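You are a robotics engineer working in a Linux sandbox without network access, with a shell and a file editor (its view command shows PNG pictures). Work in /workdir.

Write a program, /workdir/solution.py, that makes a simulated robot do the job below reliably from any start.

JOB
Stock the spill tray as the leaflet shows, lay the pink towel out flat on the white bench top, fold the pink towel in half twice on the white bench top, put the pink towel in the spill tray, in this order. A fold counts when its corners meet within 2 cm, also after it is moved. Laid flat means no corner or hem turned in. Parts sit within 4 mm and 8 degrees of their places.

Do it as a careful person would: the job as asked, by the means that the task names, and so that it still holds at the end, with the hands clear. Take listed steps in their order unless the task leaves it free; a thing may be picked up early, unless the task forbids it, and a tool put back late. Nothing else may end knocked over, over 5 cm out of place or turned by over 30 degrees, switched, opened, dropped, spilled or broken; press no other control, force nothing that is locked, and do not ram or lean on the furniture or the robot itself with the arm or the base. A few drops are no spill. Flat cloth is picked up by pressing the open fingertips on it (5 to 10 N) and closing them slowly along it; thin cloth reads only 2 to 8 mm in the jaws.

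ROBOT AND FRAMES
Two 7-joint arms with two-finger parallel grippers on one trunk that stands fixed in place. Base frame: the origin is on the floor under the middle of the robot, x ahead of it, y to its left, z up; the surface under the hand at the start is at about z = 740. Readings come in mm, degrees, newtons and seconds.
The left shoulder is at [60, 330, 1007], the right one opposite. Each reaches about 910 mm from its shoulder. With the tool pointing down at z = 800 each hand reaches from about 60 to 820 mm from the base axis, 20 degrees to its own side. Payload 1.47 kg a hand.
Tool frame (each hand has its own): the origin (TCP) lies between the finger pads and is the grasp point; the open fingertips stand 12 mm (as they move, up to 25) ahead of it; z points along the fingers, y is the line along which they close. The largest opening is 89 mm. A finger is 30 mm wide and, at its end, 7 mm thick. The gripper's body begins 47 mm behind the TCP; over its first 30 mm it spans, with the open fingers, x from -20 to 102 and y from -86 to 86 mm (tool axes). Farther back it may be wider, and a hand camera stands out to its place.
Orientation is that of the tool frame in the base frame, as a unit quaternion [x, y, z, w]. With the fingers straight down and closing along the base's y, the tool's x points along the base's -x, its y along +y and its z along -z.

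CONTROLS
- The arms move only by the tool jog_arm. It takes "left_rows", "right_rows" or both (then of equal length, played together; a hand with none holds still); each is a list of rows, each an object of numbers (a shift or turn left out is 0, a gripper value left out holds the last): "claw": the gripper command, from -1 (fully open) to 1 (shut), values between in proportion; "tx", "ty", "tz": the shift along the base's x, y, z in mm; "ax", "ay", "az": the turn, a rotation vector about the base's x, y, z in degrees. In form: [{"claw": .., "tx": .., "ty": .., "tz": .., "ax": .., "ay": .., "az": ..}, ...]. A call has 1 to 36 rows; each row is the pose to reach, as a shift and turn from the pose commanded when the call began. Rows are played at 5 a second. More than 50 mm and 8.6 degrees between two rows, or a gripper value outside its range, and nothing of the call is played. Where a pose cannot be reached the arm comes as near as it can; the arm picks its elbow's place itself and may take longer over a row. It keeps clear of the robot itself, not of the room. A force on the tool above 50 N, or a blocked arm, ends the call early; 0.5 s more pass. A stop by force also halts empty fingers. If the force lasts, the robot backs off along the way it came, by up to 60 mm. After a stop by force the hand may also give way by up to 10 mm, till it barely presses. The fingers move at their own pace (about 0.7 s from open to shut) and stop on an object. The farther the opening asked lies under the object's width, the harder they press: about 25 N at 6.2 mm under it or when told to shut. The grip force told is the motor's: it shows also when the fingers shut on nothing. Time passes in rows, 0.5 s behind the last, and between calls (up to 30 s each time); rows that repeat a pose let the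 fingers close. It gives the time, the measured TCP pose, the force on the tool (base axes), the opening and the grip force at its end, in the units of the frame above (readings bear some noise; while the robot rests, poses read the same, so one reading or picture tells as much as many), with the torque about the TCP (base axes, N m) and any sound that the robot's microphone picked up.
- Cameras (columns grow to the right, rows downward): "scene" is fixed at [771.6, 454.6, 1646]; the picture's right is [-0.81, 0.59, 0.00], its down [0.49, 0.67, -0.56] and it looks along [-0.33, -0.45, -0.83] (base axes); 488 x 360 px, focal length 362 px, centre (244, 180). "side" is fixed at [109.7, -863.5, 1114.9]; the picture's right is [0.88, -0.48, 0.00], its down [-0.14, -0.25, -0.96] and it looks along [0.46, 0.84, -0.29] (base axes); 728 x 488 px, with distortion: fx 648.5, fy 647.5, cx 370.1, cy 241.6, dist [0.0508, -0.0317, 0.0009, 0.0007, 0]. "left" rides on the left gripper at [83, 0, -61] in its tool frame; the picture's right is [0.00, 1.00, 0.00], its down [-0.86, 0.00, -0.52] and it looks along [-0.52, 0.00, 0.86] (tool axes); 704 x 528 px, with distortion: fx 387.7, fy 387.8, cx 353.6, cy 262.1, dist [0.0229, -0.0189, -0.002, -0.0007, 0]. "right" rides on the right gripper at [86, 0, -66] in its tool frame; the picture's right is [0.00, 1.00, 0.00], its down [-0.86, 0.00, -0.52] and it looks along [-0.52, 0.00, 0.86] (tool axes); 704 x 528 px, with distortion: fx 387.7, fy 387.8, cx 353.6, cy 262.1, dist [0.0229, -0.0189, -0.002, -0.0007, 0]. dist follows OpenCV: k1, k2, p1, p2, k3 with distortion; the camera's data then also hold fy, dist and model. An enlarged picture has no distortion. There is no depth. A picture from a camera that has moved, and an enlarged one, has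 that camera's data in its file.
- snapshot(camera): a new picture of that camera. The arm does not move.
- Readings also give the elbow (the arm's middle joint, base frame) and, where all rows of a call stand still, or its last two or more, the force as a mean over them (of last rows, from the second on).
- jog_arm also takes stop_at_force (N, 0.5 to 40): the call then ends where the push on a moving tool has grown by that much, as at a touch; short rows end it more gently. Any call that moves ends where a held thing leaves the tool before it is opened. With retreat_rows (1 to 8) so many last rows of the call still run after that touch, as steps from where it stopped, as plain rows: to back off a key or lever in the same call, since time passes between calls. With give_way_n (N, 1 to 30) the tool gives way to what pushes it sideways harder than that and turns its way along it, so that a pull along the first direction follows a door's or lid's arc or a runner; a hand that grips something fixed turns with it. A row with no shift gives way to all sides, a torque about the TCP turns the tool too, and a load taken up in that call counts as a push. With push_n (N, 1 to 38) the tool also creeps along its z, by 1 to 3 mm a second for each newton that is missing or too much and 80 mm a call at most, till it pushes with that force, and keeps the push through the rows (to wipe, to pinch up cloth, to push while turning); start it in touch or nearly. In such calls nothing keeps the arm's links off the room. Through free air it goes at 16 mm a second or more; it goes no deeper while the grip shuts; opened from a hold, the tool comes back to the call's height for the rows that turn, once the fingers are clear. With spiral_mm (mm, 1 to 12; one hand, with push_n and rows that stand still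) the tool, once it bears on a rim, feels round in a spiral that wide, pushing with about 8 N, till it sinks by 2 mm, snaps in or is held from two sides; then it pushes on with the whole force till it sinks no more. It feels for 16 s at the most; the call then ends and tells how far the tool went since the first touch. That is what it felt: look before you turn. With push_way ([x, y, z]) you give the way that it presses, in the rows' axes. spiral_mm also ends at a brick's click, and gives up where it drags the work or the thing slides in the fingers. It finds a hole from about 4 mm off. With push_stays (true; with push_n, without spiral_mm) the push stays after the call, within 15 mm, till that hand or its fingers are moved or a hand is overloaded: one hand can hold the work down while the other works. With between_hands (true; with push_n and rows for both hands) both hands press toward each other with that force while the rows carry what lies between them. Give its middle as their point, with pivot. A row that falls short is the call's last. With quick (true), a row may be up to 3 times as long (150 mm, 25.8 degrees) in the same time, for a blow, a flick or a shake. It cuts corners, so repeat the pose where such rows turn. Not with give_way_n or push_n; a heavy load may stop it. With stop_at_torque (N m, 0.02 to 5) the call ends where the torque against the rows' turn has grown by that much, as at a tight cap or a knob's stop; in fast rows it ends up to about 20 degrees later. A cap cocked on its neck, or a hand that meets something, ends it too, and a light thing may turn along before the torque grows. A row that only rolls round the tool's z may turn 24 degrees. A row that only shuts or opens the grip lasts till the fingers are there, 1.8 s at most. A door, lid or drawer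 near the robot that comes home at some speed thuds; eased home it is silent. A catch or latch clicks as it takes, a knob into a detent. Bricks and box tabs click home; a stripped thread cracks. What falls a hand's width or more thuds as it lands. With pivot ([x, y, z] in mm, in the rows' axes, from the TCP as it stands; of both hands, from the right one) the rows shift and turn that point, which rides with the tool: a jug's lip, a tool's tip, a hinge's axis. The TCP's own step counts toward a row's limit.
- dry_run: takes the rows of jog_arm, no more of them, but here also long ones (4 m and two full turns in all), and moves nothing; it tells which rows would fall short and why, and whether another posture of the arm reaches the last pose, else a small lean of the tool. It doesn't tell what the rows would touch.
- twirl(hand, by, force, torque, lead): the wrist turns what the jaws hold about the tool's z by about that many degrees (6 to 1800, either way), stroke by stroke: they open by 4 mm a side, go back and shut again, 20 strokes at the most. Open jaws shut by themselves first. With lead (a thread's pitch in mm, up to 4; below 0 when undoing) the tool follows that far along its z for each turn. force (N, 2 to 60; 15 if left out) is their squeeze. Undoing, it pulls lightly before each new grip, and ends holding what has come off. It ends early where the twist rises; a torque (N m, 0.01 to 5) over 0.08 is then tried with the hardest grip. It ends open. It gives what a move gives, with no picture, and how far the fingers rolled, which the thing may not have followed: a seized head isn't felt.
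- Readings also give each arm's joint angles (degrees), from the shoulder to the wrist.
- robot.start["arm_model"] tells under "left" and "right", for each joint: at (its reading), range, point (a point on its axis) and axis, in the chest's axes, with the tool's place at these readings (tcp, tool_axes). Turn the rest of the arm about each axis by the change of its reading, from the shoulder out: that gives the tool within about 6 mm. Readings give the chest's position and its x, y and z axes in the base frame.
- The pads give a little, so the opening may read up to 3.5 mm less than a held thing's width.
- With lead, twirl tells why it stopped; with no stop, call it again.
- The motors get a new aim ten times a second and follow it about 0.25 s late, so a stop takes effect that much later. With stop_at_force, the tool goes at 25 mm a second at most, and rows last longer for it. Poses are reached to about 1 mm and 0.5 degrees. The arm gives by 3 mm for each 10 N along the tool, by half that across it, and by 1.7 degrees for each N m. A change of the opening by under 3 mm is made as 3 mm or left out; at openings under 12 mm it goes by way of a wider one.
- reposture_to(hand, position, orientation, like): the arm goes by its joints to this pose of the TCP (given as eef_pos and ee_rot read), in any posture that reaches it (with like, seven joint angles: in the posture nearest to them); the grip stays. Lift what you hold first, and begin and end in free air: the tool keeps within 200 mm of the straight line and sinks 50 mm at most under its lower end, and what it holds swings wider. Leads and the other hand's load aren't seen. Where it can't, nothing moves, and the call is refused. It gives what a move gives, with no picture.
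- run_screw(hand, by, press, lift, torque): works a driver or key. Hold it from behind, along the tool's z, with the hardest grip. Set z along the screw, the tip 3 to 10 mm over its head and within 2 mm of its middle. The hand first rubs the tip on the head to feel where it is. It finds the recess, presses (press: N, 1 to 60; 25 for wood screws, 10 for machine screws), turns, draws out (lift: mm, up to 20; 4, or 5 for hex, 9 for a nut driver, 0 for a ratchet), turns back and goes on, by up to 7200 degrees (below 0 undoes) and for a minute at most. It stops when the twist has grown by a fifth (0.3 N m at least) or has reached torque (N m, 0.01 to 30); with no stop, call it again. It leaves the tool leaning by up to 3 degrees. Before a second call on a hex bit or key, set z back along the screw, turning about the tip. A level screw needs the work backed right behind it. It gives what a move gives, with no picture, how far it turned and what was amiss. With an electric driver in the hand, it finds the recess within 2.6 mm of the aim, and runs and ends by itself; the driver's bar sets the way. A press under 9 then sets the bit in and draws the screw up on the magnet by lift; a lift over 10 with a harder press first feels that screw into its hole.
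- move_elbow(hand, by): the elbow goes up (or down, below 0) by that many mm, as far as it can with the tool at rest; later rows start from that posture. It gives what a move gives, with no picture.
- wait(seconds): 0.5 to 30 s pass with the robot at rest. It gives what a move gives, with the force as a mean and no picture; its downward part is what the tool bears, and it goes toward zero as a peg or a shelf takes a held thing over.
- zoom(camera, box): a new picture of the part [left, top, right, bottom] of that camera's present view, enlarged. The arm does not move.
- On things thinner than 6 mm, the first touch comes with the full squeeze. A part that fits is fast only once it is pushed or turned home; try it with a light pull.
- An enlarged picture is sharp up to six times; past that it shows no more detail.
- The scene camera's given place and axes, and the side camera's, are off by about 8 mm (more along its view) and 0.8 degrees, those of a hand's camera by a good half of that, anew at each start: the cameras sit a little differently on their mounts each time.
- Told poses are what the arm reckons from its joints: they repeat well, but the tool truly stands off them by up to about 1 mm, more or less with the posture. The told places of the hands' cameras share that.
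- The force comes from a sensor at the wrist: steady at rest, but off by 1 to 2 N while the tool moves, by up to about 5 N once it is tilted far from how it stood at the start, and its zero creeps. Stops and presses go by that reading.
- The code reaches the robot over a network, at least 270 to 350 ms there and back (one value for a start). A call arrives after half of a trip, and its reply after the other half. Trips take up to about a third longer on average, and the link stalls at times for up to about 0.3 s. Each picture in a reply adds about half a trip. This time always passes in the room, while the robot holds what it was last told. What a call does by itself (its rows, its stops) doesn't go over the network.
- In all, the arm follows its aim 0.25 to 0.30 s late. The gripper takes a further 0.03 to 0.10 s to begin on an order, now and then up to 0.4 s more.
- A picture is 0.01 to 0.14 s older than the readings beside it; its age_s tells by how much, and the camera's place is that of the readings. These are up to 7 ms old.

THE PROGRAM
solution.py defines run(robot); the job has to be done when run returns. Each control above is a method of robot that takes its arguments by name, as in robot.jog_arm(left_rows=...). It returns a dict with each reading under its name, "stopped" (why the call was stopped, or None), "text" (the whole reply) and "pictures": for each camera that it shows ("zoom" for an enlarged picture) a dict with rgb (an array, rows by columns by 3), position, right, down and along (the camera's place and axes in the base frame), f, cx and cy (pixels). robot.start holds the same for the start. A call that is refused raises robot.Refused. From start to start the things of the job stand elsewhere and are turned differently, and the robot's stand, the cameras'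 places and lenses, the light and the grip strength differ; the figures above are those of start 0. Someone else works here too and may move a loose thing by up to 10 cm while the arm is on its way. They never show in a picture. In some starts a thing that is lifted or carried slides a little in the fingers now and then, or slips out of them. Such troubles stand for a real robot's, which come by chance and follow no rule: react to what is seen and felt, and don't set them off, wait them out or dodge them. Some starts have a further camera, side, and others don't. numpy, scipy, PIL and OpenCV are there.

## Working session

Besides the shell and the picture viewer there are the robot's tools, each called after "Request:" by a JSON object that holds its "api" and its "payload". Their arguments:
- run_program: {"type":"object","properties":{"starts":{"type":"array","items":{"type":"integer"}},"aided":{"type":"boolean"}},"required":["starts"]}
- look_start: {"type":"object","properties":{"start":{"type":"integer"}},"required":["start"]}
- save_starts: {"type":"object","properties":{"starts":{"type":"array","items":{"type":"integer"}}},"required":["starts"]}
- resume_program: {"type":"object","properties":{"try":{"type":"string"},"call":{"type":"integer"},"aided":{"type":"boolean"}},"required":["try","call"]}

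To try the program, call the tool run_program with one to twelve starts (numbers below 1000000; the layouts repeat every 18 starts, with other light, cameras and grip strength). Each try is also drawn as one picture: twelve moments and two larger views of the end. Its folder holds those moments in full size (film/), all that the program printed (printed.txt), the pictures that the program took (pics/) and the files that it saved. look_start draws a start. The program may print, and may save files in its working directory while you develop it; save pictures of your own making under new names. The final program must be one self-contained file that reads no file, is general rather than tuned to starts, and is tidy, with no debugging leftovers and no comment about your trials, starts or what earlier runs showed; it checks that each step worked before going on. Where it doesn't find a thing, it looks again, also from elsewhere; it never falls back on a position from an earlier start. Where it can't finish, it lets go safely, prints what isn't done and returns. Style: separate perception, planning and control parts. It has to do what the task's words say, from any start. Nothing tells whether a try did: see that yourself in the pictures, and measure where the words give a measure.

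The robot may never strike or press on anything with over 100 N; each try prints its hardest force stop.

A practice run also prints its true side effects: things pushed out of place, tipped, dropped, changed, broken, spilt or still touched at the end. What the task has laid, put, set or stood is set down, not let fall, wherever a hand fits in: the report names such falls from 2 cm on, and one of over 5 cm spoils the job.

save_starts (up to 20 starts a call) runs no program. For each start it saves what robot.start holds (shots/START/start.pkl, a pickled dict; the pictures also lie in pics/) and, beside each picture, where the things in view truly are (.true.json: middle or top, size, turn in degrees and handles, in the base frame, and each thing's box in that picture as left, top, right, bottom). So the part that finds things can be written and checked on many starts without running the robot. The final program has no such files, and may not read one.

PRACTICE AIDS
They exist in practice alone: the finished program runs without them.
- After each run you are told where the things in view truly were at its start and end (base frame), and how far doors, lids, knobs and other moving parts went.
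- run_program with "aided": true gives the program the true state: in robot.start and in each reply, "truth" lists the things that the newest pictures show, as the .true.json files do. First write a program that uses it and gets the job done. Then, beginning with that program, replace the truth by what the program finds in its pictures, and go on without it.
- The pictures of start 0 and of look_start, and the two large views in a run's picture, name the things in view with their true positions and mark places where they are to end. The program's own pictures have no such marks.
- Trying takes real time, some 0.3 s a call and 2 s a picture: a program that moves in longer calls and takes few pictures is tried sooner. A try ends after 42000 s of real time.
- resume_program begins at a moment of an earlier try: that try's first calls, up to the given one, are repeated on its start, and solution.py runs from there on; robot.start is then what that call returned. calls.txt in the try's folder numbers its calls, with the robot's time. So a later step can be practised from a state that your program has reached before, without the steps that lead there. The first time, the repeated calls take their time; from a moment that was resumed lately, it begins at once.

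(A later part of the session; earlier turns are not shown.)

```bash
cd /workdir && wc -l src/*.py && cat src/i_cloth_plan.py
```

```text
   234 src/a_geometry.py
   143 src/b_things.py
   232 src/c_percept.py
   245 src/d_percept2.py
   150 src/e_cloth.py
   206 src/f_corners.py
   348 src/h_plan.py
   478 src/i_cloth_plan.py
   154 src/m_control.py
   151 src/p_bench.py
   219 src/q_stock.py
   386 src/r_towel.py
    30 src/z_run.py
  2976 total


# ======================================================================================
# Planning: room for handling the towel
# ======================================================================================

HANG_Z = 1160.0
LAY_Z = 772.0
SHUT = 10.0
ARMS_APART, WRISTS_APART = 85.0, 180.0


@dataclass(frozen=True)
class Pinch:
    """How cloth is taken: from which opening, with what push, on how many layers, the least it then reads,
    and how far inside a tip."""
    opening: float
    push: float
    layers: int
    least: float
    inset: float = 0.0

    @property
    def z(self):
        return BENCH_Z + fingertip_lead(0) + 0.55 * self.layers * TOWEL_LAYER

    def after(self, misses):
        """The wider and firmer pinch that is tried after so many misses."""
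        return replace(self, opening=min(self.opening + 8 * (misses % 4), 86.0), push=self.push + misses % 4)


def is_steady(hand, pose):
    """Near the shoulder, fingers that lean away from it bring two pairs of joints in line, and the arm may swing."""
    outward = (pose.pos - SHOULDER[hand])[:2]
    return norm(outward) > 520 or pose.lean @ unit(outward) < 3


def pinch_poses(hand, xy, way, pinch, lean=0.0):
    """The poses at xy that close across this way and lean along it, the one that winds the wrist less first."""
    middle = middle_yaw(hand, xy)
    yaws = sorted((wound(hand, xy, bearing(way) + turn) for turn in (0, 180)), key=lambda yaw: abs(yaw - middle))
    poses = [Pose(at_height(xy, pinch.z), yaw, lean * way) for yaw in yaws]
    return [pose for pose in poses if can_take(hand, pose) and is_steady(hand, pose)]


def hovering(pose):
    """Where a hand checks the towel's place before it comes down to this pose."""
    return pose.shifted(at_height(-1.5 * pose.lean, LOOK_BACK))


def leaning_out(hand, pose):
    """The pose, its fingers leant so that the wrist is neither out of reach nor right over the shoulder."""
    outward, distance = unit((pose.pos - SHOULDER[hand])[:2]), norm((pose.pos - SHOULDER[hand])[:2])
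    pose = replace(pose, lean=pose.lean - max(210.0 - distance, 0.0) / 4.3 * outward)
    leant = (replace(pose, lean=pose.lean + angle * outward) for angle in np.arange(0.0, 31.0, 3.0))
    return next((option for option in leant if in_reach(hand, option.shifted(10 * outward))), pose)


class Room:
    """The space that the towel and the hands have on the bench."""

    def __init__(self, world):
        self.world = world
        self.obstacles = Obstacles(world.solids(towel=False))

    def is_bare(self, xy):
        """Whether this is a spot of the bench top itself."""
        return xy[0] > self.world.front_x + 8 and self.world.levels_at(xy) != [] and outside_by(
            rectangle(TRAY_SIZE), self.world.tray.to_local(xy))[0] > 0

    def fits(self, paths, opening, gap=8.0):
        """Whether the hands can go these ways in step, clear of the things on the bench and of each other."""
        if not all(can_take(hand, pose) for hand, path in paths.items() for pose in path):
            return False
        points = hand_points(opening)
        for poses in zip(*paths.values()):
            if self.obstacles.gap([pose.to_base(points) for pose in poses]) < gap:
                return False
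            grippers = [pose.to_base(points[points[:, 2] > -90]) for pose in poses]
            wrists = [pose.to_base([0, 0, -WRIST_BEHIND_TCP])[:2] for pose in poses]
            arms = [np.linspace(SHOULDER[hand][:2], wrist, 20) for hand, wrist in zip(paths, wrists)]
            if len(poses) == 2 and (least_distance(*grippers) < 14 or norm(wrists[0] - wrists[1]) < WRISTS_APART
                                    or least_distance(*arms) < ARMS_APART):
                return False
        return True

    def fits_pinch(self, poses, pinch):
        return (self.fits({hand: [pose] for hand, pose in poses.items()}, pinch.opening)
                and self.fits({hand: [hovering(pose)] for hand, pose in poses.items()}, FULL_OPENING))

    @property
    def hanging_spot(self):
        """Where the right hand holds the towel up: well over the bench, and left of the tray."""
        return np.array([min(self.world.front_x + 190, 470.0),
                         max(tray_solid(self.world.tray)[:, 1].max() + 60, -30.0)])


def least_distance(first, second):
    return cKDTree(first).query(second)[0].min()


# ======================================================================================
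# Planning: spreading the towel
# ======================================================================================

# The first takes all that lies at a tip; the second takes only the top layer of a folded towel.
TIP_PINCH = Pinch(44.0, 7.0, 1, 2.2, 18.0)
TOP_PINCH = Pinch(36.0, 6.0, 2, 2.2, 50.0)
TAUT_SHORTFALL = 48.0
FOLDING_Y, NEAREST_X, FARTHEST_X = 215.0, 610.0, 702.0
LEAST_PROMISE = 0.33


@dataclass(frozen=True)
class Line:
    """Two hands side by side: their middle, the bearing from the right one to the left one, and their distance."""
    middle: np.ndarray
    way: float
    span: float

    def spot(self, hand):
        return self.middle + at_height(SIDE[hand] * self.span / 2 * heading(self.way), 0.0)

    def splay(self, hand):
        """How a hand leans to keep the wrists apart."""
        return -SIDE[hand] * max(WRISTS_APART + 25 - self.span, 0.0) / 8.4 * heading(self.way)

    def toward(self, other, share):
        return Line(*(a + share * (b - a) for a, b in
                      ((self.middle, other.middle), (self.way, other.way), (self.span, other.span))))


@dataclass(frozen=True)
class Hold:
    """The towel held by two tips. side is 1 where its body lies to the left of the line, else -1; the yaws,
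    counted from the line's bearing, point each hand along its corner's diagonal."""
    pinches: dict
    line: Line
    side: float
    yaws: dict

    def paths(self, lines):
        return {hand: [leaning_out(hand, Pose(line.spot(hand), line.way + self.yaws[hand], line.splay(hand)))
                       for line in lines] for hand in HANDS}

    def outward(self, hand):
        """The way that a hand's corner points when the towel is laid down."""
        return unit([self.side, SIDE[hand]])

    def lifting(self, room):
        """The lines from the pinches up to where the towel hangs free."""
        span = float(np.clip(self.line.span - 14, 150.0, 316.0))
        low = Line(self.line.middle + 70 * UP, max(self.line.way, 18.0), span)
        high = Line(low.middle + 170 * UP, low.way, max(span, 190.0))
        return [low] + [high.toward(hanging(room, high.span), share) for share in np.linspace(0, 1, 7)]


def hanging(room, span):
    return Line(at_height(room.hanging_spot + [0, span / 2], HANG_Z), 90.0, span)


def body_side(cloth, left, right):
    """1 if the towel lies to the left of the line from the right spot to the left one, else -1."""
    return 1.0 if (cloth.middle - right) @ across(left - right) > 0 else -1.0


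def holds_on(room, cloth, tips, pinch):
    """The ways in which the hands can take these tips, one each, and hang the towel up."""
    spots = {hand: tip.xy + pinch.inset * tip.inward for hand, tip in tips.items()}
    between = spots["left"] - spots["right"]
    line = Line(at_height((spots["left"] + spots["right"]) / 2, pinch.z), 90 + wrap(bearing(between) - 90),
                norm(between))
    side = body_side(cloth, spots["left"], spots["right"])
    diagonals = {"right": 45 * side, "left": 180 - 45 * side}
    for leans in ((0, 0), (0, -10), (10, 10), (8, -16), (18, 18)):
        for poses in itertools.product(*(pinch_poses(hand, spots[hand], tips[hand].inward, pinch, lean)
                                         for hand, lean in zip(HANDS, leans))):
            pinches = dict(zip(HANDS, poses))
            hold = Hold(pinches, line, side, {
                hand: pose.yaw - line.way + wrap(line.way + diagonals[hand] - bearing(tips[hand].inward))
                for hand, pose in pinches.items()})
            if room.fits_pinch(pinches, pinch) and room.fits(hold.paths(hold.lifting(room)), SHUT):
                yield hold


def ranked_tips(cloth, notes):
    """The towel's tips, likeliest corner first. Each note is a spot and the doubt that it adds to a tip there."""
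    tips = [replace(tip, doubt=max(tip.doubt + sum(more for spot, more in notes if norm(tip.xy - spot) < 50), -3.5))
            for tip in cloth.tips()]
    return sorted(tips, key=lambda tip: tip.doubt)


def pair_chances(cloth, first, second):
    """How likely two tips are the ends of a long side, of a short side and of a diagonal.
    How far apart they are tells the more, the more open the towel lies."""
    distance = norm(first.xy - second.xy)
    lengths, spreads = np.array([368.0, 273.0, 452.0]), np.array([9.0, 7.0, 16.0])
    straight = np.interp(cloth.cover, [0.3, 0.6, 0.9], [0.1, 0.6, 0.9])
    densities = (straight * np.exp(-0.5 * ((distance - lengths) / spreads) ** 2) / (2.5 * spreads)
                 + (1 - straight) * 2 * distance / lengths ** 2 * (distance < lengths + spreads))
    corners = 1 / ((1 + np.exp(first.doubt)) * (1 + np.exp(second.doubt)))
    weights = corners * densities / 3
    return weights / (weights.sum() + (1 - corners) * np.interp(distance, [380, 420], [1 / 380, 1 / 3000]))


def overhang(cloth, first, second):
    """How much of the towel lies on the lesser side of the line through two tips."""
    offsets = (cloth.outline - first.xy) @ across(unit(second.xy - first.xy))
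    return min(offsets.max(), -offsets.min())


def choose_hold(room, cloth, notes, pinch):
    """The two-handed hold that promises most, or None. A side promises less if other cloth may lie across it,
    or if it cannot be laid down with a wipe over the bench's edge."""
    tips = [tip for tip in ranked_tips(cloth, notes) if room.is_bare(tip.xy + pinch.inset * tip.inward)]
    options = []
    for left, right in itertools.permutations(tips, 2):
        between = left.xy - right.xy
        if norm(between) > 95 and unit(between)[1] > -0.5:
            sides = np.array([1.0, 0.85] if body_side(cloth, left.xy, right.xy) > 0 else [0.9, 0.5])
            sides *= [1.0, 0.5 if cloth.cover > 0.985 else 1.0]
            sides *= np.interp(overhang(cloth, left, right), [30, 70], [1.0, 0.6])
            options.append((pair_chances(cloth, left, right) @ [*sides, 0.5], {"left": left, "right": right}))
    for promise, pair in sorted(options, key=lambda option: -option[0]):
        for hold in holds_on(room, cloth, pair, pinch) if promise > LEAST_PROMISE else ():
            can_hang = room.fits(hold.paths([hanging(room, 420.0)]), SHUT)
            if can_hang and all(laying(room, hold, span) for span in (230, 340, 450)):
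                return hold
    return None


def laying(room, hold, span):
    """The lines that take the hanging towel to the bench, and those that draw it out there; or None.

    Drawn away from the robot, it is first let down before the bench's edge, which wipes its lower corners out.
    """
    length = TOWEL_SHORT if span > (TOWEL_LONG + TOWEL_SHORT) / 2 - TAUT_SHORTFALL else TOWEL_LONG
    front, y = room.world.front_x, hanging(room, span).middle[1]
    y = max(y, FOLDING_Y) if length == TOWEL_SHORT else y
    for shorter, aside in itertools.product((0, 30, 60, 90, 130), (0, 40, 80)):
        if hold.side > 0:
            end = np.clip(front + length + 22, NEAREST_X, FARTHEST_X) - shorter
            there = [(front - 40, length + 50), (front - 40, length - 75)]
            drawing = [(front + 50, length - 75), (0.45 * front + 0.55 * end, 0.46 * length), (end - 80, 45)]
        else:
            end = max(front + (70 if length == TOWEL_SHORT else 20), 325.0)
            start = min(end + length + 40, FARTHEST_X) - shorter
            there = [(start, length + 30), (start, length + 5)]
            drawing = [(start - 45, length - 25), ((start + end) / 2, 0.53 * length), (end + 80, 55)]
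        drawing += [(end - 25 * hold.side, 12), (end, 0), (end - 6 * hold.side, 0)]
        there, drawing = ([Line(np.array([x, y + aside, min(LAY_Z + z, HANG_Z)]), 90.0, span) for x, z in steps]
                          for steps in (there, drawing))
        if room.fits(hold.paths(there + drawing), TIP_PINCH.opening):
            return there, drawing
    return None


def choose_spot(room, cloth, notes, pinch):
    """A hand and its pose for taking the towel at one spot, at a tip or else anywhere; or None."""
    spots = [(tip.xy + pinch.inset * tip.inward, tip.inward) for tip in ranked_tips(cloth, notes)]
    spots += [(cloth.middle + share * (xy - cloth.middle), unit(cloth.middle - xy))
              for share in (0.7, 0.4, 0.1) for xy in cloth.outline[::25]]
    for (xy, way), hand in itertools.product(spots, HANDS):
        on_rack = TRAY_TOP - BENCH_Z if room.world.levels_at(xy)[-1:] == [TRAY_TOP] else 0.0
        for pose in pinch_poses(hand, xy, way, pinch):
            if xy[0] > room.world.front_x + 12 and room.fits_pinch({hand: pose.shifted(on_rack * UP)}, pinch):
                return hand, pose.shifted(on_rack * UP)
    return None


def trailing(room, hand, pose):
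    """One hand's ways to lift the towel clear by one spot, to wipe its tail over the bench's edge,
    and to draw it out to the left."""
    (x, y), before = room.hanging_spot, room.world.front_x - 30
    lift = [pose.pos + 100 * UP, pose.at_z(HANG_Z).pos, (x, y, HANG_Z + 70)]
    wipe = [(before, y, HANG_Z + 70), (before, y, HANG_Z - 20), (x - 70, y, HANG_Z - 20)]
    draw = [(x, y + 70, HANG_Z - 45), (x + 10, y + 230, 985), (x, y + 420, 790), (x, y + 435, LAY_Z)]
    return [[drawn_in(hand, leaning_out(hand, Pose(np.array(stop), pose.yaw))) for stop in way]
            for way in (lift, wipe, draw)]


# ======================================================================================
# Planning: looking closely at corners
# ======================================================================================

# Corners are looked at from these sides, counted from their diagonal, and this steeply.
SIGHTS = ((0, 84), (42, 62), (30, 42), (20, 28), (-20, 28), (0, 47), (-30, 42), (-42, 62), (0, 65))


def peering(room, hand, point, outward, elevation):
    """A hand's pose for looking at a point from that side and so steeply, or None."""
    for distance, most_slant in itertools.product((250, 310, 200), (38, 52, 62)):
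        level, up = distance * heading(elevation)
        eye, slant = point + at_height(level * outward, up), (elevation - 90) * outward
        if room.obstacles.gap(np.linspace(at_height(point, TRAY_TOP + 1), eye, 30)) < 0:
            return None
        easy = middle_yaw(hand, eye)
        yaw = easy + np.clip(wrap(bearing(slant) - easy), -135, 135)
        pose = Pose(eye, yaw, slant - np.clip(slant @ heading(yaw), 12, most_slant) * heading(yaw))
        pose = replace(pose, pos=eye - pose.axes @ CAMERA_IN_TOOL)
        if pose.pos[2] > BENCH_Z + 55 and is_steady(hand, pose) and room.fits({hand: [pose]}, FULL_OPENING, gap=20.0):
            return pose
    return None


def inspection(room, point, outward):
    """The hand that can look at a corner from the most sides, and its poses for that."""
    options = [(hand, [pose for side, elevation in SIGHTS
                       if (pose := peering(room, hand, point, turn2(side) @ outward, elevation))]) for hand in HANDS]
    return max(options, key=lambda option: len(option[1]) + 0.5 * (option[0] == "right"))


# ======================================================================================
# Planning: folding the towel and putting it in the tray
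# ======================================================================================

@dataclass(frozen=True)
class Spine:
    """A spot of a fold or an edge, on the surface; the way that it faces; and the yaw and the sideways lean of a
    hand that holds it there.

    A step gives the place of the outer fingertip, ahead of that spot and above the surface, then the fingers' lean
    toward the towel, and their opening.
    """
    pos: np.ndarray
    way: np.ndarray
    yaw: float
    splay: np.ndarray = field(default_factory=lambda: np.zeros(2))

    def pose(self, ahead, up, lean, opening):
        axes = turn3(at_height(lean * across(self.way), 0.0)) @ Pose(self.pos, self.yaw, self.splay).axes
        fingertip = self.pos + at_height(ahead * self.way, up)
        to_middle = opening / 2 * axes[:, 1] * np.sign(axes[:2, 1] @ -self.way)
        return Pose.from_axes(fingertip + to_middle - fingertip_lead(opening) * axes[:, 2], axes, self.yaw)

    def poses(self, steps):
        return [self.pose(*step) for step in steps]

    def shifted(self, shift):
        return replace(self, pos=self.pos + at_height(shift, 0.0))


def stepping(spines, steps):
    return {hand: spine.poses(steps) for hand, spine in spines.items()}


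def letting_go(steps, width):
    """The steps that follow these: the inner finger stays as a backstop, so the cloth can only fall outward."""
    ahead, up, lean, _ = steps[-1]
    out, rise = width * heading(max(-lean, 0))
    return tuple((ahead + share * out, up + share * rise + higher, lean, SHUT + share * width)
                 for share, higher in ((0.22, 0), (0.44, 0), (0.67, 3), (0.86, 8), (1.0, 16)))


# The first fold: the towel, hung by a long side, is laid out half way, and that side is brought back over it.
# The steps give the hands' distance behind the edge that lies on the bench, and their height.
LOWER_EDGE_X, LONG_SPAN = 395.0, 339.0
LAY_HALF = ((170, 90), (145, 104))
BRING_BACK = ((142, 104), (120, 110), (87, 92), (55, 64), (32, 38), (17, 18), (11, 3))
# The upper layer will lie inside the second fold, where it gains in length.
INNER_LEAD = 10.5
RIDGE_STROKE = Pinch(40.0, 3.0, 2, 0.0, 55.0)


def laying_half(room, span):
    """The lines that wipe the hanging towel's lower half over the bench's edge and draw it out."""
    front, y = room.world.front_x, max(hanging(room, span).middle[1], FOLDING_Y)
    steps = [(front - 40, TOWEL_SHORT + 50), (front - 40, TOWEL_SHORT - 75), (front + 50, TOWEL_SHORT - 75)]
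    steps += [(LOWER_EDGE_X + behind, z) for behind, z in LAY_HALF]
    return [Line(np.array([x, y, LAY_Z + z]), 90.0, span) for x, z in steps]


def hold_for_halving(room, cloth, pinch):
    """A hold on a long side of the flat towel that has the cameras facing outward, or None."""
    tips = [min(cloth.tips(), key=lambda tip: norm(tip.xy - corner)) for corner in cloth.corners()]
    for left, right in sorted((tips[:2], tips[2:]), key=lambda pair: pair[1].xy[1] - pair[0].xy[1]):
        for hold in holds_on(room, cloth, {"left": left, "right": right}, pinch):
            paths = hold.paths(laying_half(room, LONG_SPAN))
            if all(heading(paths[hand][0].yaw) @ hold.outward(hand) > 0 for hand in HANDS) and room.fits(paths, SHUT):
                return hold
    return None


def long_side(tips):
    """The long side that faces the robot, from one or both of its corners."""
    hand, tip = next(iter(tips.items()))
    way = bearing(tips["left"].xy - tips["right"].xy) if len(tips) == 2 else bearing(tip.inward) + 90 + 45 * SIDE[hand]
    middle = np.mean([tip.xy - SIDE[hand] * TOWEL_LONG / 2 * heading(way) for hand, tip in tips.items()], 0)
    return Line(at_height(middle, BENCH_Z), way, TOWEL_LONG)


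def over_ridges(hold, edge):
    """The hands' poses on the diagonals of the corners that they have laid on this side."""
    inset = RIDGE_STROKE.inset / np.sqrt(2)
    middle = edge.middle[:2] + inset * heading(edge.way - 90) + INNER_LEAD * heading(edge.way)
    line = Line(at_height(middle, RIDGE_STROKE.z), edge.way, LONG_SPAN + 20 - 2 * inset)
    return {hand: path[0] for hand, path in hold.paths([line]).items()}


def bringing_back(edge, span):
    """The lines that take the held side onto the one that lies on the bench."""
    middle = edge.middle[:2] + INNER_LEAD * heading(edge.way)
    return [Line(at_height(middle + behind * heading(edge.way - 90), LAY_Z + z), edge.way, span)
            for behind, z in BRING_BACK]


# The second fold: both hands take the strip's right end, draw the strip back till they both reach its left end,
# and turn the one over onto the other. They take it so far from its loose side, and lean apart to give the wrists room.
LANES, SPLAY, MEETING_Y = {"left": 119.0, "right": 35.0}, 12.0, 220.0
END_PINCH = Pinch(56.0, 8.0, 2, 3.5)
TAKE_END, RAISE_END = (5, 5, 12, END_PINCH.opening), (-16, 40, 8, SHUT)
DRAW_BACK = ((-203, 110, -10, SHUT), (-238, 150, -10, SHUT), (-133, 168, 0, SHUT))
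TURN_OVER = ((-100, 135, 4, SHUT), (-64, 100, 10, SHUT), (-40, 55, 10, SHUT), (-27, 27, 12, SHUT), (-20, 14, 12, SHUT))
LET_END_GO = letting_go(TURN_OVER, 36.0)
SMOOTH_END = (0, 10, 0, RIDGE_STROKE.opening)
# So much cloth is gathered in the jaws, and unfolds as it is let go.
GATHERED = {"left": 21.0, "right": 16.0}


def folding(room, cloth):
    """Each hand's spot at the strip's end that is taken and at the other, and how far that is drawn; or None."""
    last, first = cloth.straight_side(heading(180))
    way = unit(last - first)
    starts, goals = {}, {}
    for hand, lane in LANES.items():
        start, goal = (cloth.edge_near(corner - lane * across(way), end * way) for corner, end in ((first, -1), (last, 1)))
        inward = SIDE[hand] * across(way)
        starts[hand] = Spine(at_height(start, BENCH_Z), -way, wound(hand, start, bearing(inward)), SPLAY * inward)
        goals[hand] = replace(starts[hand], pos=at_height(goal - GATHERED[hand] * way, BENCH_Z + 2 * TOWEL_LAYER), way=way)
    drawn = way * min(MEETING_Y - last[1], 0)
    paths = {hand: starts[hand].poses((TAKE_END, RAISE_END))
             + goals[hand].shifted(drawn).poses(DRAW_BACK + TURN_OVER + LET_END_GO) for hand in HANDS}
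    fit = way[1] > 0.95 and all(room.fits({hand: path}, END_PINCH.opening) for hand, path in paths.items())
    return (starts, goals, drawn) if fit else None


def in_step(spines, shifts):
    """The hands' spots, each shifted; across their way both are shifted alike, so as not to stretch the edge."""
    mean = np.mean(list(shifts.values()), 0)
    return {hand: spine.shifted(mean + (shifts.get(hand, mean) - mean) @ spine.way * spine.way)
            for hand, spine in spines.items()}


# The right hand gathers the folded towel's open end into a pleat, which keeps its four corners together. The hanging
# fold is let down at one end of the well, and the fingers lean outward, so that the pleat springs open before it lands.
STACK_PINCH = Pinch(66.0, 14.0, 4, 12.5)
TAKE_STACK, STACK_LANE = (2, 6, 5, STACK_PINCH.opening), 55.0
LAY_IN = ((-186, 170, 0, SHUT), (-186, 113, 0, SHUT), (-146, 99, -10, SHUT), (-106, 72, -24, SHUT), (-72, 46, -36, SHUT),
          (-57, 34, -36, SHUT))
LET_STACK_GO = letting_go(LAY_IN, 66.0)
END_IN_WELL = 85.0
CARRY_Z = 1050.0


def swinging(start, goal):
    """The right hand's way across, high enough for the hanging towel to clear what stands in the tray."""
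    return [drawn_in("right", start.toward(goal, share).at_z(CARRY_Z)) for share in np.linspace(0, 1, 9)]


def into_tray(room, cloth, way):
    """Where the folded towel's open end, which faces that way, is taken and where it is to lie in the well; or None.
    Its corners are best seen there if they lie away from the rack."""
    tray, corners = room.world.tray, cloth.side_facing(way)
    way = unit(corners[0] + corners[1] - corners[2] - corners[3])
    edge = cloth.edge_near(corners[1] - STACK_LANE * across(way), way)
    options = []
    for end, turn in itertools.product((-1, 1), (90, -90)):
        onward = end * heading(tray.yaw)
        aside = (edge - cloth.middle) @ across(way) - 10
        xy = tray.to_base(WELL_CENTRE) + END_IN_WELL * onward + aside * across(onward)
        start = Spine(at_height(edge, BENCH_Z), way, wound("right", edge, bearing(way) + turn))
        goal = Spine(at_height(xy, TRAY_FLOOR), onward, wound("right", xy, bearing(onward) + turn))
        if room.fits_pinch({"right": start.pose(*TAKE_STACK)}, STACK_PINCH) and all(
                room.fits({"right": [goal.pose(*step)]}, step[3], gap=2.0) for step in LAY_IN + LET_STACK_GO):
            sights = inspection(room, at_height(xy + STACK_LANE * across(onward), TRAY_FLOOR), turn2(45) @ onward)[1]
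            cramped = norm(goal.pose(*LAY_IN[-1]).to_base([0, 0, -WRIST_BEHIND_TCP]) - SHOULDER["right"]) < 275
            options.append((len(sights) - 1.2 * end - 10 * cramped, start, goal))
    return max(options, key=lambda option: option[0])[1:] if options else None
```

```bash
cd /workdir && cat src/r_towel.py
```

```text
# ======================================================================================
# The job: the towel
# ======================================================================================

EMPTY_READING = 2.0
FIRM_READING = 4.2
THICKEST_READING = 32.0
TAUT_FORCE = 0.7
DIAGONAL_SPAN = 385.0
SURE = -4.0
MOST_GOES = 130
WIDEST_GAP = 18.6


class Mishap(Exception):
    """The towel was not as expected, or was missed or lost."""


class TowelHands:
    """Looking at the towel, and taking, moving and letting go of it."""

    def __init__(self, worker):
        self.worker, self.rig, self.world = worker, worker.rig, worker.world
        self.pinched_at = {}
        self.misses = 0

    def observe(self, folds=0):
        """The whole towel, seen from above."""
        for attempt in range(8):
            if self.world.towel is None:
                self.search()
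            box = cv2.boxPoints(cv2.minAreaRect(self.world.towel.astype(np.float32)))
            level = (self.world.levels_at(box.mean(0)) + [BENCH_Z])[0]
            middle = at_height(box.mean(0), level)
            hand = "left" if middle[1] > -110 else "right"
            easy = middle_yaw(hand, middle)
            yaw = easy + wrap(bearing(min(box[1] - box[0], box[2] - box[1], key=norm)) - easy, 180)
            pose = viewing(hand, middle, 430 + 25 * (attempt // 2), yaw + 30 * (attempt // 3), slant=24)
            cloth = spot_cloth(self.worker.look_from_above(hand, pose), 2 ** folds * TOWEL_LAYER, level)
            self.world.towel = cloth and hull_of(cloth.outline)
            if cloth and cloth.is_whole and (norm(cloth.middle - middle[:2]) < 70 or attempt > 1):
                return cloth
        raise Trouble("the towel could not be seen as a whole")

    def search(self):
        for hand in HANDS:
            cloths = [cloth for cloth in map(spot_cloth, self.worker.sweep(hand)) if cloth and cloth.cover > 0.12]
            if cloths:
                self.world.towel = hull_of(max(cloths, key=lambda cloth: cloth.cover).outline)
                return
        raise Trouble("the towel was not found")

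    def see_corners(self, spot, outwards):
        """Those of the folded towel's corners that can be made out about this spot of the bench or the well."""
        point = spot + at_height(-8 * outwards.sum(0), 2 * TOWEL_LAYER)
        hand, poses = inspection(Room(self.world), point, unit(outwards.sum(0)))
        maps = [EdgeMap(view, point, finger_mask(view) if spot[2] == BENCH_Z else
                        hidden_in_well(view, self.world.tray, self.world.stocked_solids()))
                for view in self.worker.close_views(hand, poses, point)]
        if len(maps) < 2:
            return np.zeros((0, 3))
        corners, scores = CornerFinder(maps, spot, outwards).find(4)
        return corners[scores > LEAST_CORNER_SCORE]

    def holding(self):
        return [hand for hand in HANDS if EMPTY_READING < self.rig.opening(hand) < THICKEST_READING]

    def approach(self, poses):
        """Bring these hands over their poses, open; the other one stays out of the way."""
        for hand in HANDS:
            if hand not in poses:
                self.worker.park(hand)
        for hand, pose in poses.items():
            self.worker.swing_over(hand, pose.shifted(-6 * (len(poses) - 1) * pose.lean), elbow_out=True)
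        if self.rig.follow({hand: [hovering(pose)] for hand, pose in poses.items()},
                           openings=dict.fromkeys(poses, FULL_OPENING)):
            raise Mishap

    def check_place(self, cloth, poses, layers):
        """How far from where it was seen each hand finds the towel, from just over its pose."""
        self.approach(poses)
        shifts = {}
        for hand, pose in poses.items():
            near = spot_cloth(self.rig.look(hand), layers * TOWEL_LAYER)
            shifts[hand] = near and near.shift_from(cloth, pose.pos[:2])
            if shifts[hand] is None:
                raise Mishap
        return shifts

    def take(self, cloth, poses, pinch):
        """Pinch the towel, if it still lies as it was seen."""
        shifts = self.check_place(cloth, poses, pinch.layers)
        self.pinch({hand: pose.shifted(shifts[hand]) for hand, pose in poses.items()}, pinch)

    def take_end(self, cloth, spines):
        """Pinch the strip's end, if it still lies as it was seen. Returns the spots as they were found."""
        def poses():
            return {hand: spine.pose(*TAKE_END) for hand, spine in spines.items()}

        spines = in_step(spines, self.check_place(cloth, poses(), END_PINCH.layers))
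        self.pinch(poses(), END_PINCH)
        return spines

    def pinch(self, poses, pinch):
        """Press the open fingertips on the cloth and close them slowly along it."""
        openings = [pinch.opening] * 10 + list(np.arange(pinch.opening - 4, 11.9, -4)) + [0.0] * 4
        self.rig.follow({hand: [pose.shifted(-(20 + 2 * pinch.layers) * pose.axes[:, 2])] for hand, pose in poses.items()},
                        speed=150, openings=dict.fromkeys(poses, pinch.opening))
        overloaded = self.rig.press(poses, openings, pinch.push)
        self.rig.grip(dict.fromkeys(poses, FULL_OPENING if overloaded else 0.0))
        if not all(pinch.least < self.rig.opening(hand) < THICKEST_READING for hand in poses):
            self.misses += 1
            self.release(poses, FULL_OPENING if overloaded else pinch.opening)
            raise Mishap
        self.pinched_at, self.misses = poses, 0

    def follow_edge(self, cloth, spines, expected, layers):
        """How far the towel's edge has been drawn along at each hand's spot of it, since it was seen."""
        shifts = {}
        for hand, spine in spines.items():
            edge = cloth.edge_near(spine.pos[:2], spine.way)
            now = spot_cloth(self.rig.look(hand), layers * TOWEL_LAYER)
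            if now:
                rough = now.edge_near(edge + expected, spine.way) - edge
                fine = now.shift_from(replace(cloth, outline=cloth.outline + rough), edge + rough + 35 * spine.way, 30)
                if fine is not None:
                    shifts[hand] = rough + fine
        if not shifts:
            raise Mishap
        return shifts

    def lower_edge(self, expected):
        """The towel's edge that lies about there on the bench, and how many of its corners the hands see bare."""
        tips = {}
        for hand in HANDS:
            cloth = spot_cloth(self.rig.look(hand))
            for tip in cloth.tips() if cloth else ():
                if tip.doubt < 1.0 and norm(tip.xy - expected.spot(hand)[:2]) < 80:
                    tips[hand] = tip
        if not tips:
            raise Mishap
        return long_side(tips), len(tips)

    def let_go(self, spines, steps):
        """Open the fingers that have laid the towel down, by these steps."""
        self.rig.play({hand: [leaning_out(hand, pose) for pose in spine.poses(steps)] for hand, spine in spines.items()},
                      [step[3] for step in steps], repeat=2)
        self.leave(spines)

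    def carry(self, paths, speed=120.0):
        if self.rig.follow(paths, speed) or not set(paths) <= set(self.holding()):
            raise Mishap

    def release(self, hands, opening):
        """Open the fingers slowly, and lift them off the towel."""
        self.rig.open_slowly(hands, opening)
        self.leave(hands)

    def smooth_down(self, hands, hold=None):
        """Let go with the fingertips lightly on the cloth, so that they smooth out the pleat of the pinch."""
        loose = max(self.rig.opening(hand) for hand in hands) + 9
        drifts = hold and {hand: 0.4 * hold.outward(hand) for hand in hands}
        self.rig.press(hands, [0.0] * 3 + list(np.linspace(loose, 62.0, 11)), 2.5, drifts)
        self.leave(hands)

    def flatten(self, poses, stroke):
        """Set the fingertips on either side of a ridge and draw it flat by opening them."""
        self.rig.follow({hand: [pose.shifted(z * UP) for z in (45, 10)] for hand, pose in poses.items()},
                        speed=150, openings=dict.fromkeys(poses, stroke.opening))
        self.rig.press(poses, [stroke.opening] * 10 + list(np.linspace(stroke.opening, 86.0, 12)), stroke.push)
        self.leave(poses)

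    def leave(self, hands):
        poses = {hand: self.rig.pose(hand) for hand in hands}
        self.rig.follow({hand: [drawn_in(hand, pose.shifted(shift)) for shift in (40 * UP, at_height(-2 * pose.lean, 110))]
                         for hand, pose in poses.items()}, speed=100)

    def stretch(self, room, hold, span):
        """Draw the hands apart till the hanging towel is taut between them. Returns their distance."""
        def pull():
            return (self.rig.force("right")[1] - self.rig.force("left")[1]) / 2

        slack = pull()
        while pull() - slack < TAUT_FORCE and span < 440:
            span += 9.0
            self.carry(hold.paths([hanging(room, span)] * 3))
        return span - max(pull() - slack - 1.0, 0.0) / 0.35

    def hang_up(self, room, cloth, hold, pinch):
        """Hang the towel taut between the hands. Returns their distance."""
        self.take(cloth, hold.pinches, pinch)
        lines = hold.lifting(room)
        self.carry(hold.paths(lines), 150)
        self.pinched_at = {}
        return self.stretch(room, hold, lines[-1].span)

    def put_back(self, hands):
        """Take what these hands still hold back to where they pinched it."""
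        self.rig.follow({hand: [self.pinched_at[hand].shifted(z * UP) for z in (40, 4)] for hand in hands}, 120)
        self.smooth_down(hands)

    def trail(self, room, hand):
        """Hang the towel from one hand and draw it out on the bench; the other hand lets go."""
        self.rig.grip({OTHER[hand]: FULL_OPENING})
        self.worker.park(OTHER[hand])
        lift, wipe, draw = trailing(room, hand, self.rig.pose(hand))
        self.world.towel = hull_of([pose.pos[:2] + aside for pose in draw for aside in ([-60, 0], [60, 0])])
        for path, least in ((lift, EMPTY_READING), (wipe, FIRM_READING), (draw, EMPTY_READING)):
            if self.rig.opening(hand) > least:
                self.rig.move(hand, *path, speed=130)
        self.release([hand], self.rig.opening(hand) + 40)


class Folder:
    """Takes the towel through its steps, going back to spreading it whenever its shape is not as it should be."""

    def __init__(self, worker):
        self.worker, self.rig, self.world = worker, worker.rig, worker.world
        self.hands = TowelHands(worker)
        self.folds = None
        self.fold_faces = None
        self.notes = []
        self.poor_passes = self.mishaps = self.times_in_tray = 0

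    def finish(self):
        for _ in range(MOST_GOES):
            cloth = self.hands.observe(self.folds or 0)
            if self.folds:
                self.notes = [(corner, SURE) for corner in self.loose_corners(cloth)]
            if self.folds is None or not cloth.has_folds(self.folds):
                self.folds = 0 if cloth.has_folds(0) else None
            if self.folds == 2:
                self.world.tray = self.worker.find_tray()
                if not self.corners_meet(cloth):
                    self.folds = None
                elif outside_by(self.world.well, cloth.outline).max() < 6:
                    return
            self.take_step(Room(self.world), cloth)
        raise Trouble("the towel would not lie as it should")

    def take_step(self, room, cloth):
        """The step that is due; if that cannot be done or keeps going wrong, the towel is spread anew."""
        step = {0: self.fold_once, 1: self.fold_again, 2: self.put_in_tray}.get(self.folds)
        try:
            if step is None or self.mishaps > 4 or not step(room, cloth):
                self.folds = None
                self.spread(room, cloth)
            self.mishaps = 0
        except (Mishap, self.rig.robot.Refused):
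            self.mishaps += 1
            self.recover(room)

    def loose_corners(self, cloth):
        """Where the folded towel's own corners lie on each other."""
        return cloth.side_facing(-self.fold_faces)[self.folds - 1:2]

    def corners_meet(self, cloth):
        """Whether the folded towel's corners lie together. On the bench the upper layers may hide the lower corners;
        in the tray all four have to be seen, unless it has been laid there many times."""
        corner, way = self.loose_corners(cloth)[0], -self.fold_faces
        level, least = BENCH_Z, 2
        if outside_by(self.world.well, cloth.middle)[0] < 0:
            level, least = TRAY_FLOOR, 4 if self.times_in_tray < 5 else 3
        corners = self.hands.see_corners(at_height(corner, level), np.array([way, across(way)]))
        gap = pdist(corners[:, :2]).max(initial=0.0)
        print(f"{'On the bench' if level == BENCH_Z else 'In the tray'}: {len(corners)} corners seen, within {gap:.1f} mm.")
        return len(corners) >= least and gap < WIDEST_GAP

    def steps_left(self):
        steps = ["lay the towel out flat", "fold it in half", "fold it in half again", "put it in the tray"]
        return steps[0 if self.folds is None else self.folds + 1:]

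    def recover(self, room):
        """Let go of the towel: where it was taken, if it has not come far from there, or else drawn out."""
        holding = self.hands.holding()
        for hand in set(HANDS) - set(holding):
            self.rig.grip({hand: FULL_OPENING})
            self.worker.park(hand)
        if holding and all(hand in self.hands.pinched_at and self.rig.pose(hand).pos[2] < 920 for hand in holding):
            self.hands.put_back(holding)
        elif holding:
            self.trail(room, holding[0])

    def spread(self, room, cloth):
        """Make one move toward a flat towel. Trailed by a corner, it shows the opposite one; hung by those two,
        it lies as two triangles; and hung by one side, it can be laid flat."""
        pinch = (TOP_PINCH if cloth.is_doubled else TIP_PINCH).after(self.hands.misses)
        hold = choose_hold(room, cloth, self.notes, pinch) if self.poor_passes < 4 and cloth.cover > 0.29 else None
        if hold is None:
            self.shake_out(room, cloth, pinch)
        else:
            self.poor_passes += 1.0 if cloth.cover < 0.85 else 0.5
            self.draw_out(room, cloth, hold, pinch)

    def draw_out(self, room, cloth, hold, pinch):
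        """Hang the towel taut between two tips and draw it out on the bench."""
        self.notes = self.notes + [(pose.pos[:2], 1.0) for pose in hold.pinches.values()]
        span = self.hands.hang_up(room, cloth, hold, pinch)
        diagonal = span > DIAGONAL_SPAN
        if diagonal:
            hold = replace(hold, side=-1.0)
        plan = laying(room, hold, span)
        if plan is None:
            raise Mishap
        there, drawing = plan
        self.hands.carry(hold.paths(there), 100)
        self.world.towel = hull_of([line.spot(hand)[:2] for line in (drawing[0], drawing[-1]) for hand in HANDS])
        self.hands.carry(hold.paths(drawing))
        self.notes = [(self.rig.pose(hand).pos[:2], SURE if diagonal else 1.2) for hand in HANDS]
        self.rig.follow({hand: [self.rig.pose(hand).at_z(LAY_Z - 3)] for hand in HANDS}, speed=60)
        self.hands.smooth_down(HANDS, hold)

    def shake_out(self, room, cloth, pinch):
        """Hang the towel from one spot of its top layer and trail it along the bench."""
        choice = choose_spot(room, cloth, self.notes, pinch)
        if choice is None:
            raise Trouble("no hand can get at the towel")
        hand, pose = choice
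        self.notes = self.notes + [(pose.pos[:2], 3.0)]
        self.hands.approach({hand: pose})
        self.hands.pinch({hand: pose}, pinch)
        self.trail(room, hand)

    def trail(self, room, hand):
        self.hands.trail(room, hand)
        self.notes, self.poor_passes = [], 0

    def fold_once(self, room, cloth):
        """Take one long side of the flat towel onto the other. False if it does not lie where that can be done."""
        pinch = TIP_PINCH.after(self.hands.misses)
        hold = hold_for_halving(room, cloth, pinch)
        if hold is None or cloth.outline[:, 0].min() < self.world.front_x + 10:
            return False
        span = self.hands.hang_up(room, cloth, hold, pinch)
        lines = laying_half(room, span)
        y = lines[0].middle[1]
        self.world.towel = rectangle((TOWEL_SHORT / 2, TOWEL_LONG), (LOWER_EDGE_X + TOWEL_SHORT / 4, y))
        self.hands.carry(hold.paths(lines), 100)
        edge, _ = self.hands.lower_edge(Line(np.array([LOWER_EDGE_X, y, BENCH_Z]), 90.0, TOWEL_LONG))
        self.hands.carry(hold.paths(bringing_back(edge, span)[:1]), 70)
        edge, corners = self.hands.lower_edge(edge)
        if corners < 2:
            raise Mishap
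        self.hands.carry(hold.paths(bringing_back(edge, span)[1:]), 70)
        self.hands.smooth_down(HANDS, hold)
        self.hands.flatten(over_ridges(hold, edge), RIDGE_STROKE)
        self.folds, self.fold_faces, self.notes = 1, heading(0.0), []
        return True

    def fold_again(self, room, cloth):
        """Take one end of the strip onto the other. False if it does not lie where that can be done."""
        plan = folding(room, cloth)
        if plan is None:
            return False
        starts, goals, drawn = plan
        starts = self.hands.take_end(cloth, starts)
        self.hands.carry({hand: [starts[hand].pose(*RAISE_END)] + goals[hand].shifted(drawn).poses(DRAW_BACK)
                          for hand in HANDS}, 70)
        goals = in_step(goals, self.hands.follow_edge(cloth, goals, drawn, END_PINCH.layers))
        self.hands.carry(stepping(goals, TURN_OVER), 70)
        self.hands.let_go(goals, LET_END_GO)
        self.hands.flatten({hand: goal.pose(*SMOOTH_END) for hand, goal in goals.items()}, RIDGE_STROKE)
        self.worker.park("left")
        self.folds, self.fold_faces, self.notes = 2, -goals["left"].way, []
        halves = [rectangle((90, 90), goal.pos[:2] - 60 * goal.way) for goal in goals.values()]
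        self.world.towel = hull_of(np.vstack(halves))
        return True

    def put_in_tray(self, room, cloth):
        """Lift the folded towel and set it down in the tray's well. False if it does not lie for that."""
        plan = into_tray(room, cloth, -self.fold_faces)
        if plan is None:
            return False
        start, goal = plan[0].pose(*TAKE_STACK), plan[1]
        down = goal.poses(LAY_IN)
        self.hands.take(cloth, {"right": start}, STACK_PINCH)
        self.rig.move("right", start.shifted(80 * UP), speed=50)
        self.hands.pinched_at = {}
        self.hands.carry({"right": swinging(start, down[0]) + down[:1]}, 100)
        self.world.towel = self.world.well
        self.hands.carry({"right": down[1:]}, 40)
        self.hands.let_go({"right": goal}, LET_STACK_GO)
        self.fold_faces, self.times_in_tray = -goal.way, self.times_in_tray + 1
        return True
```

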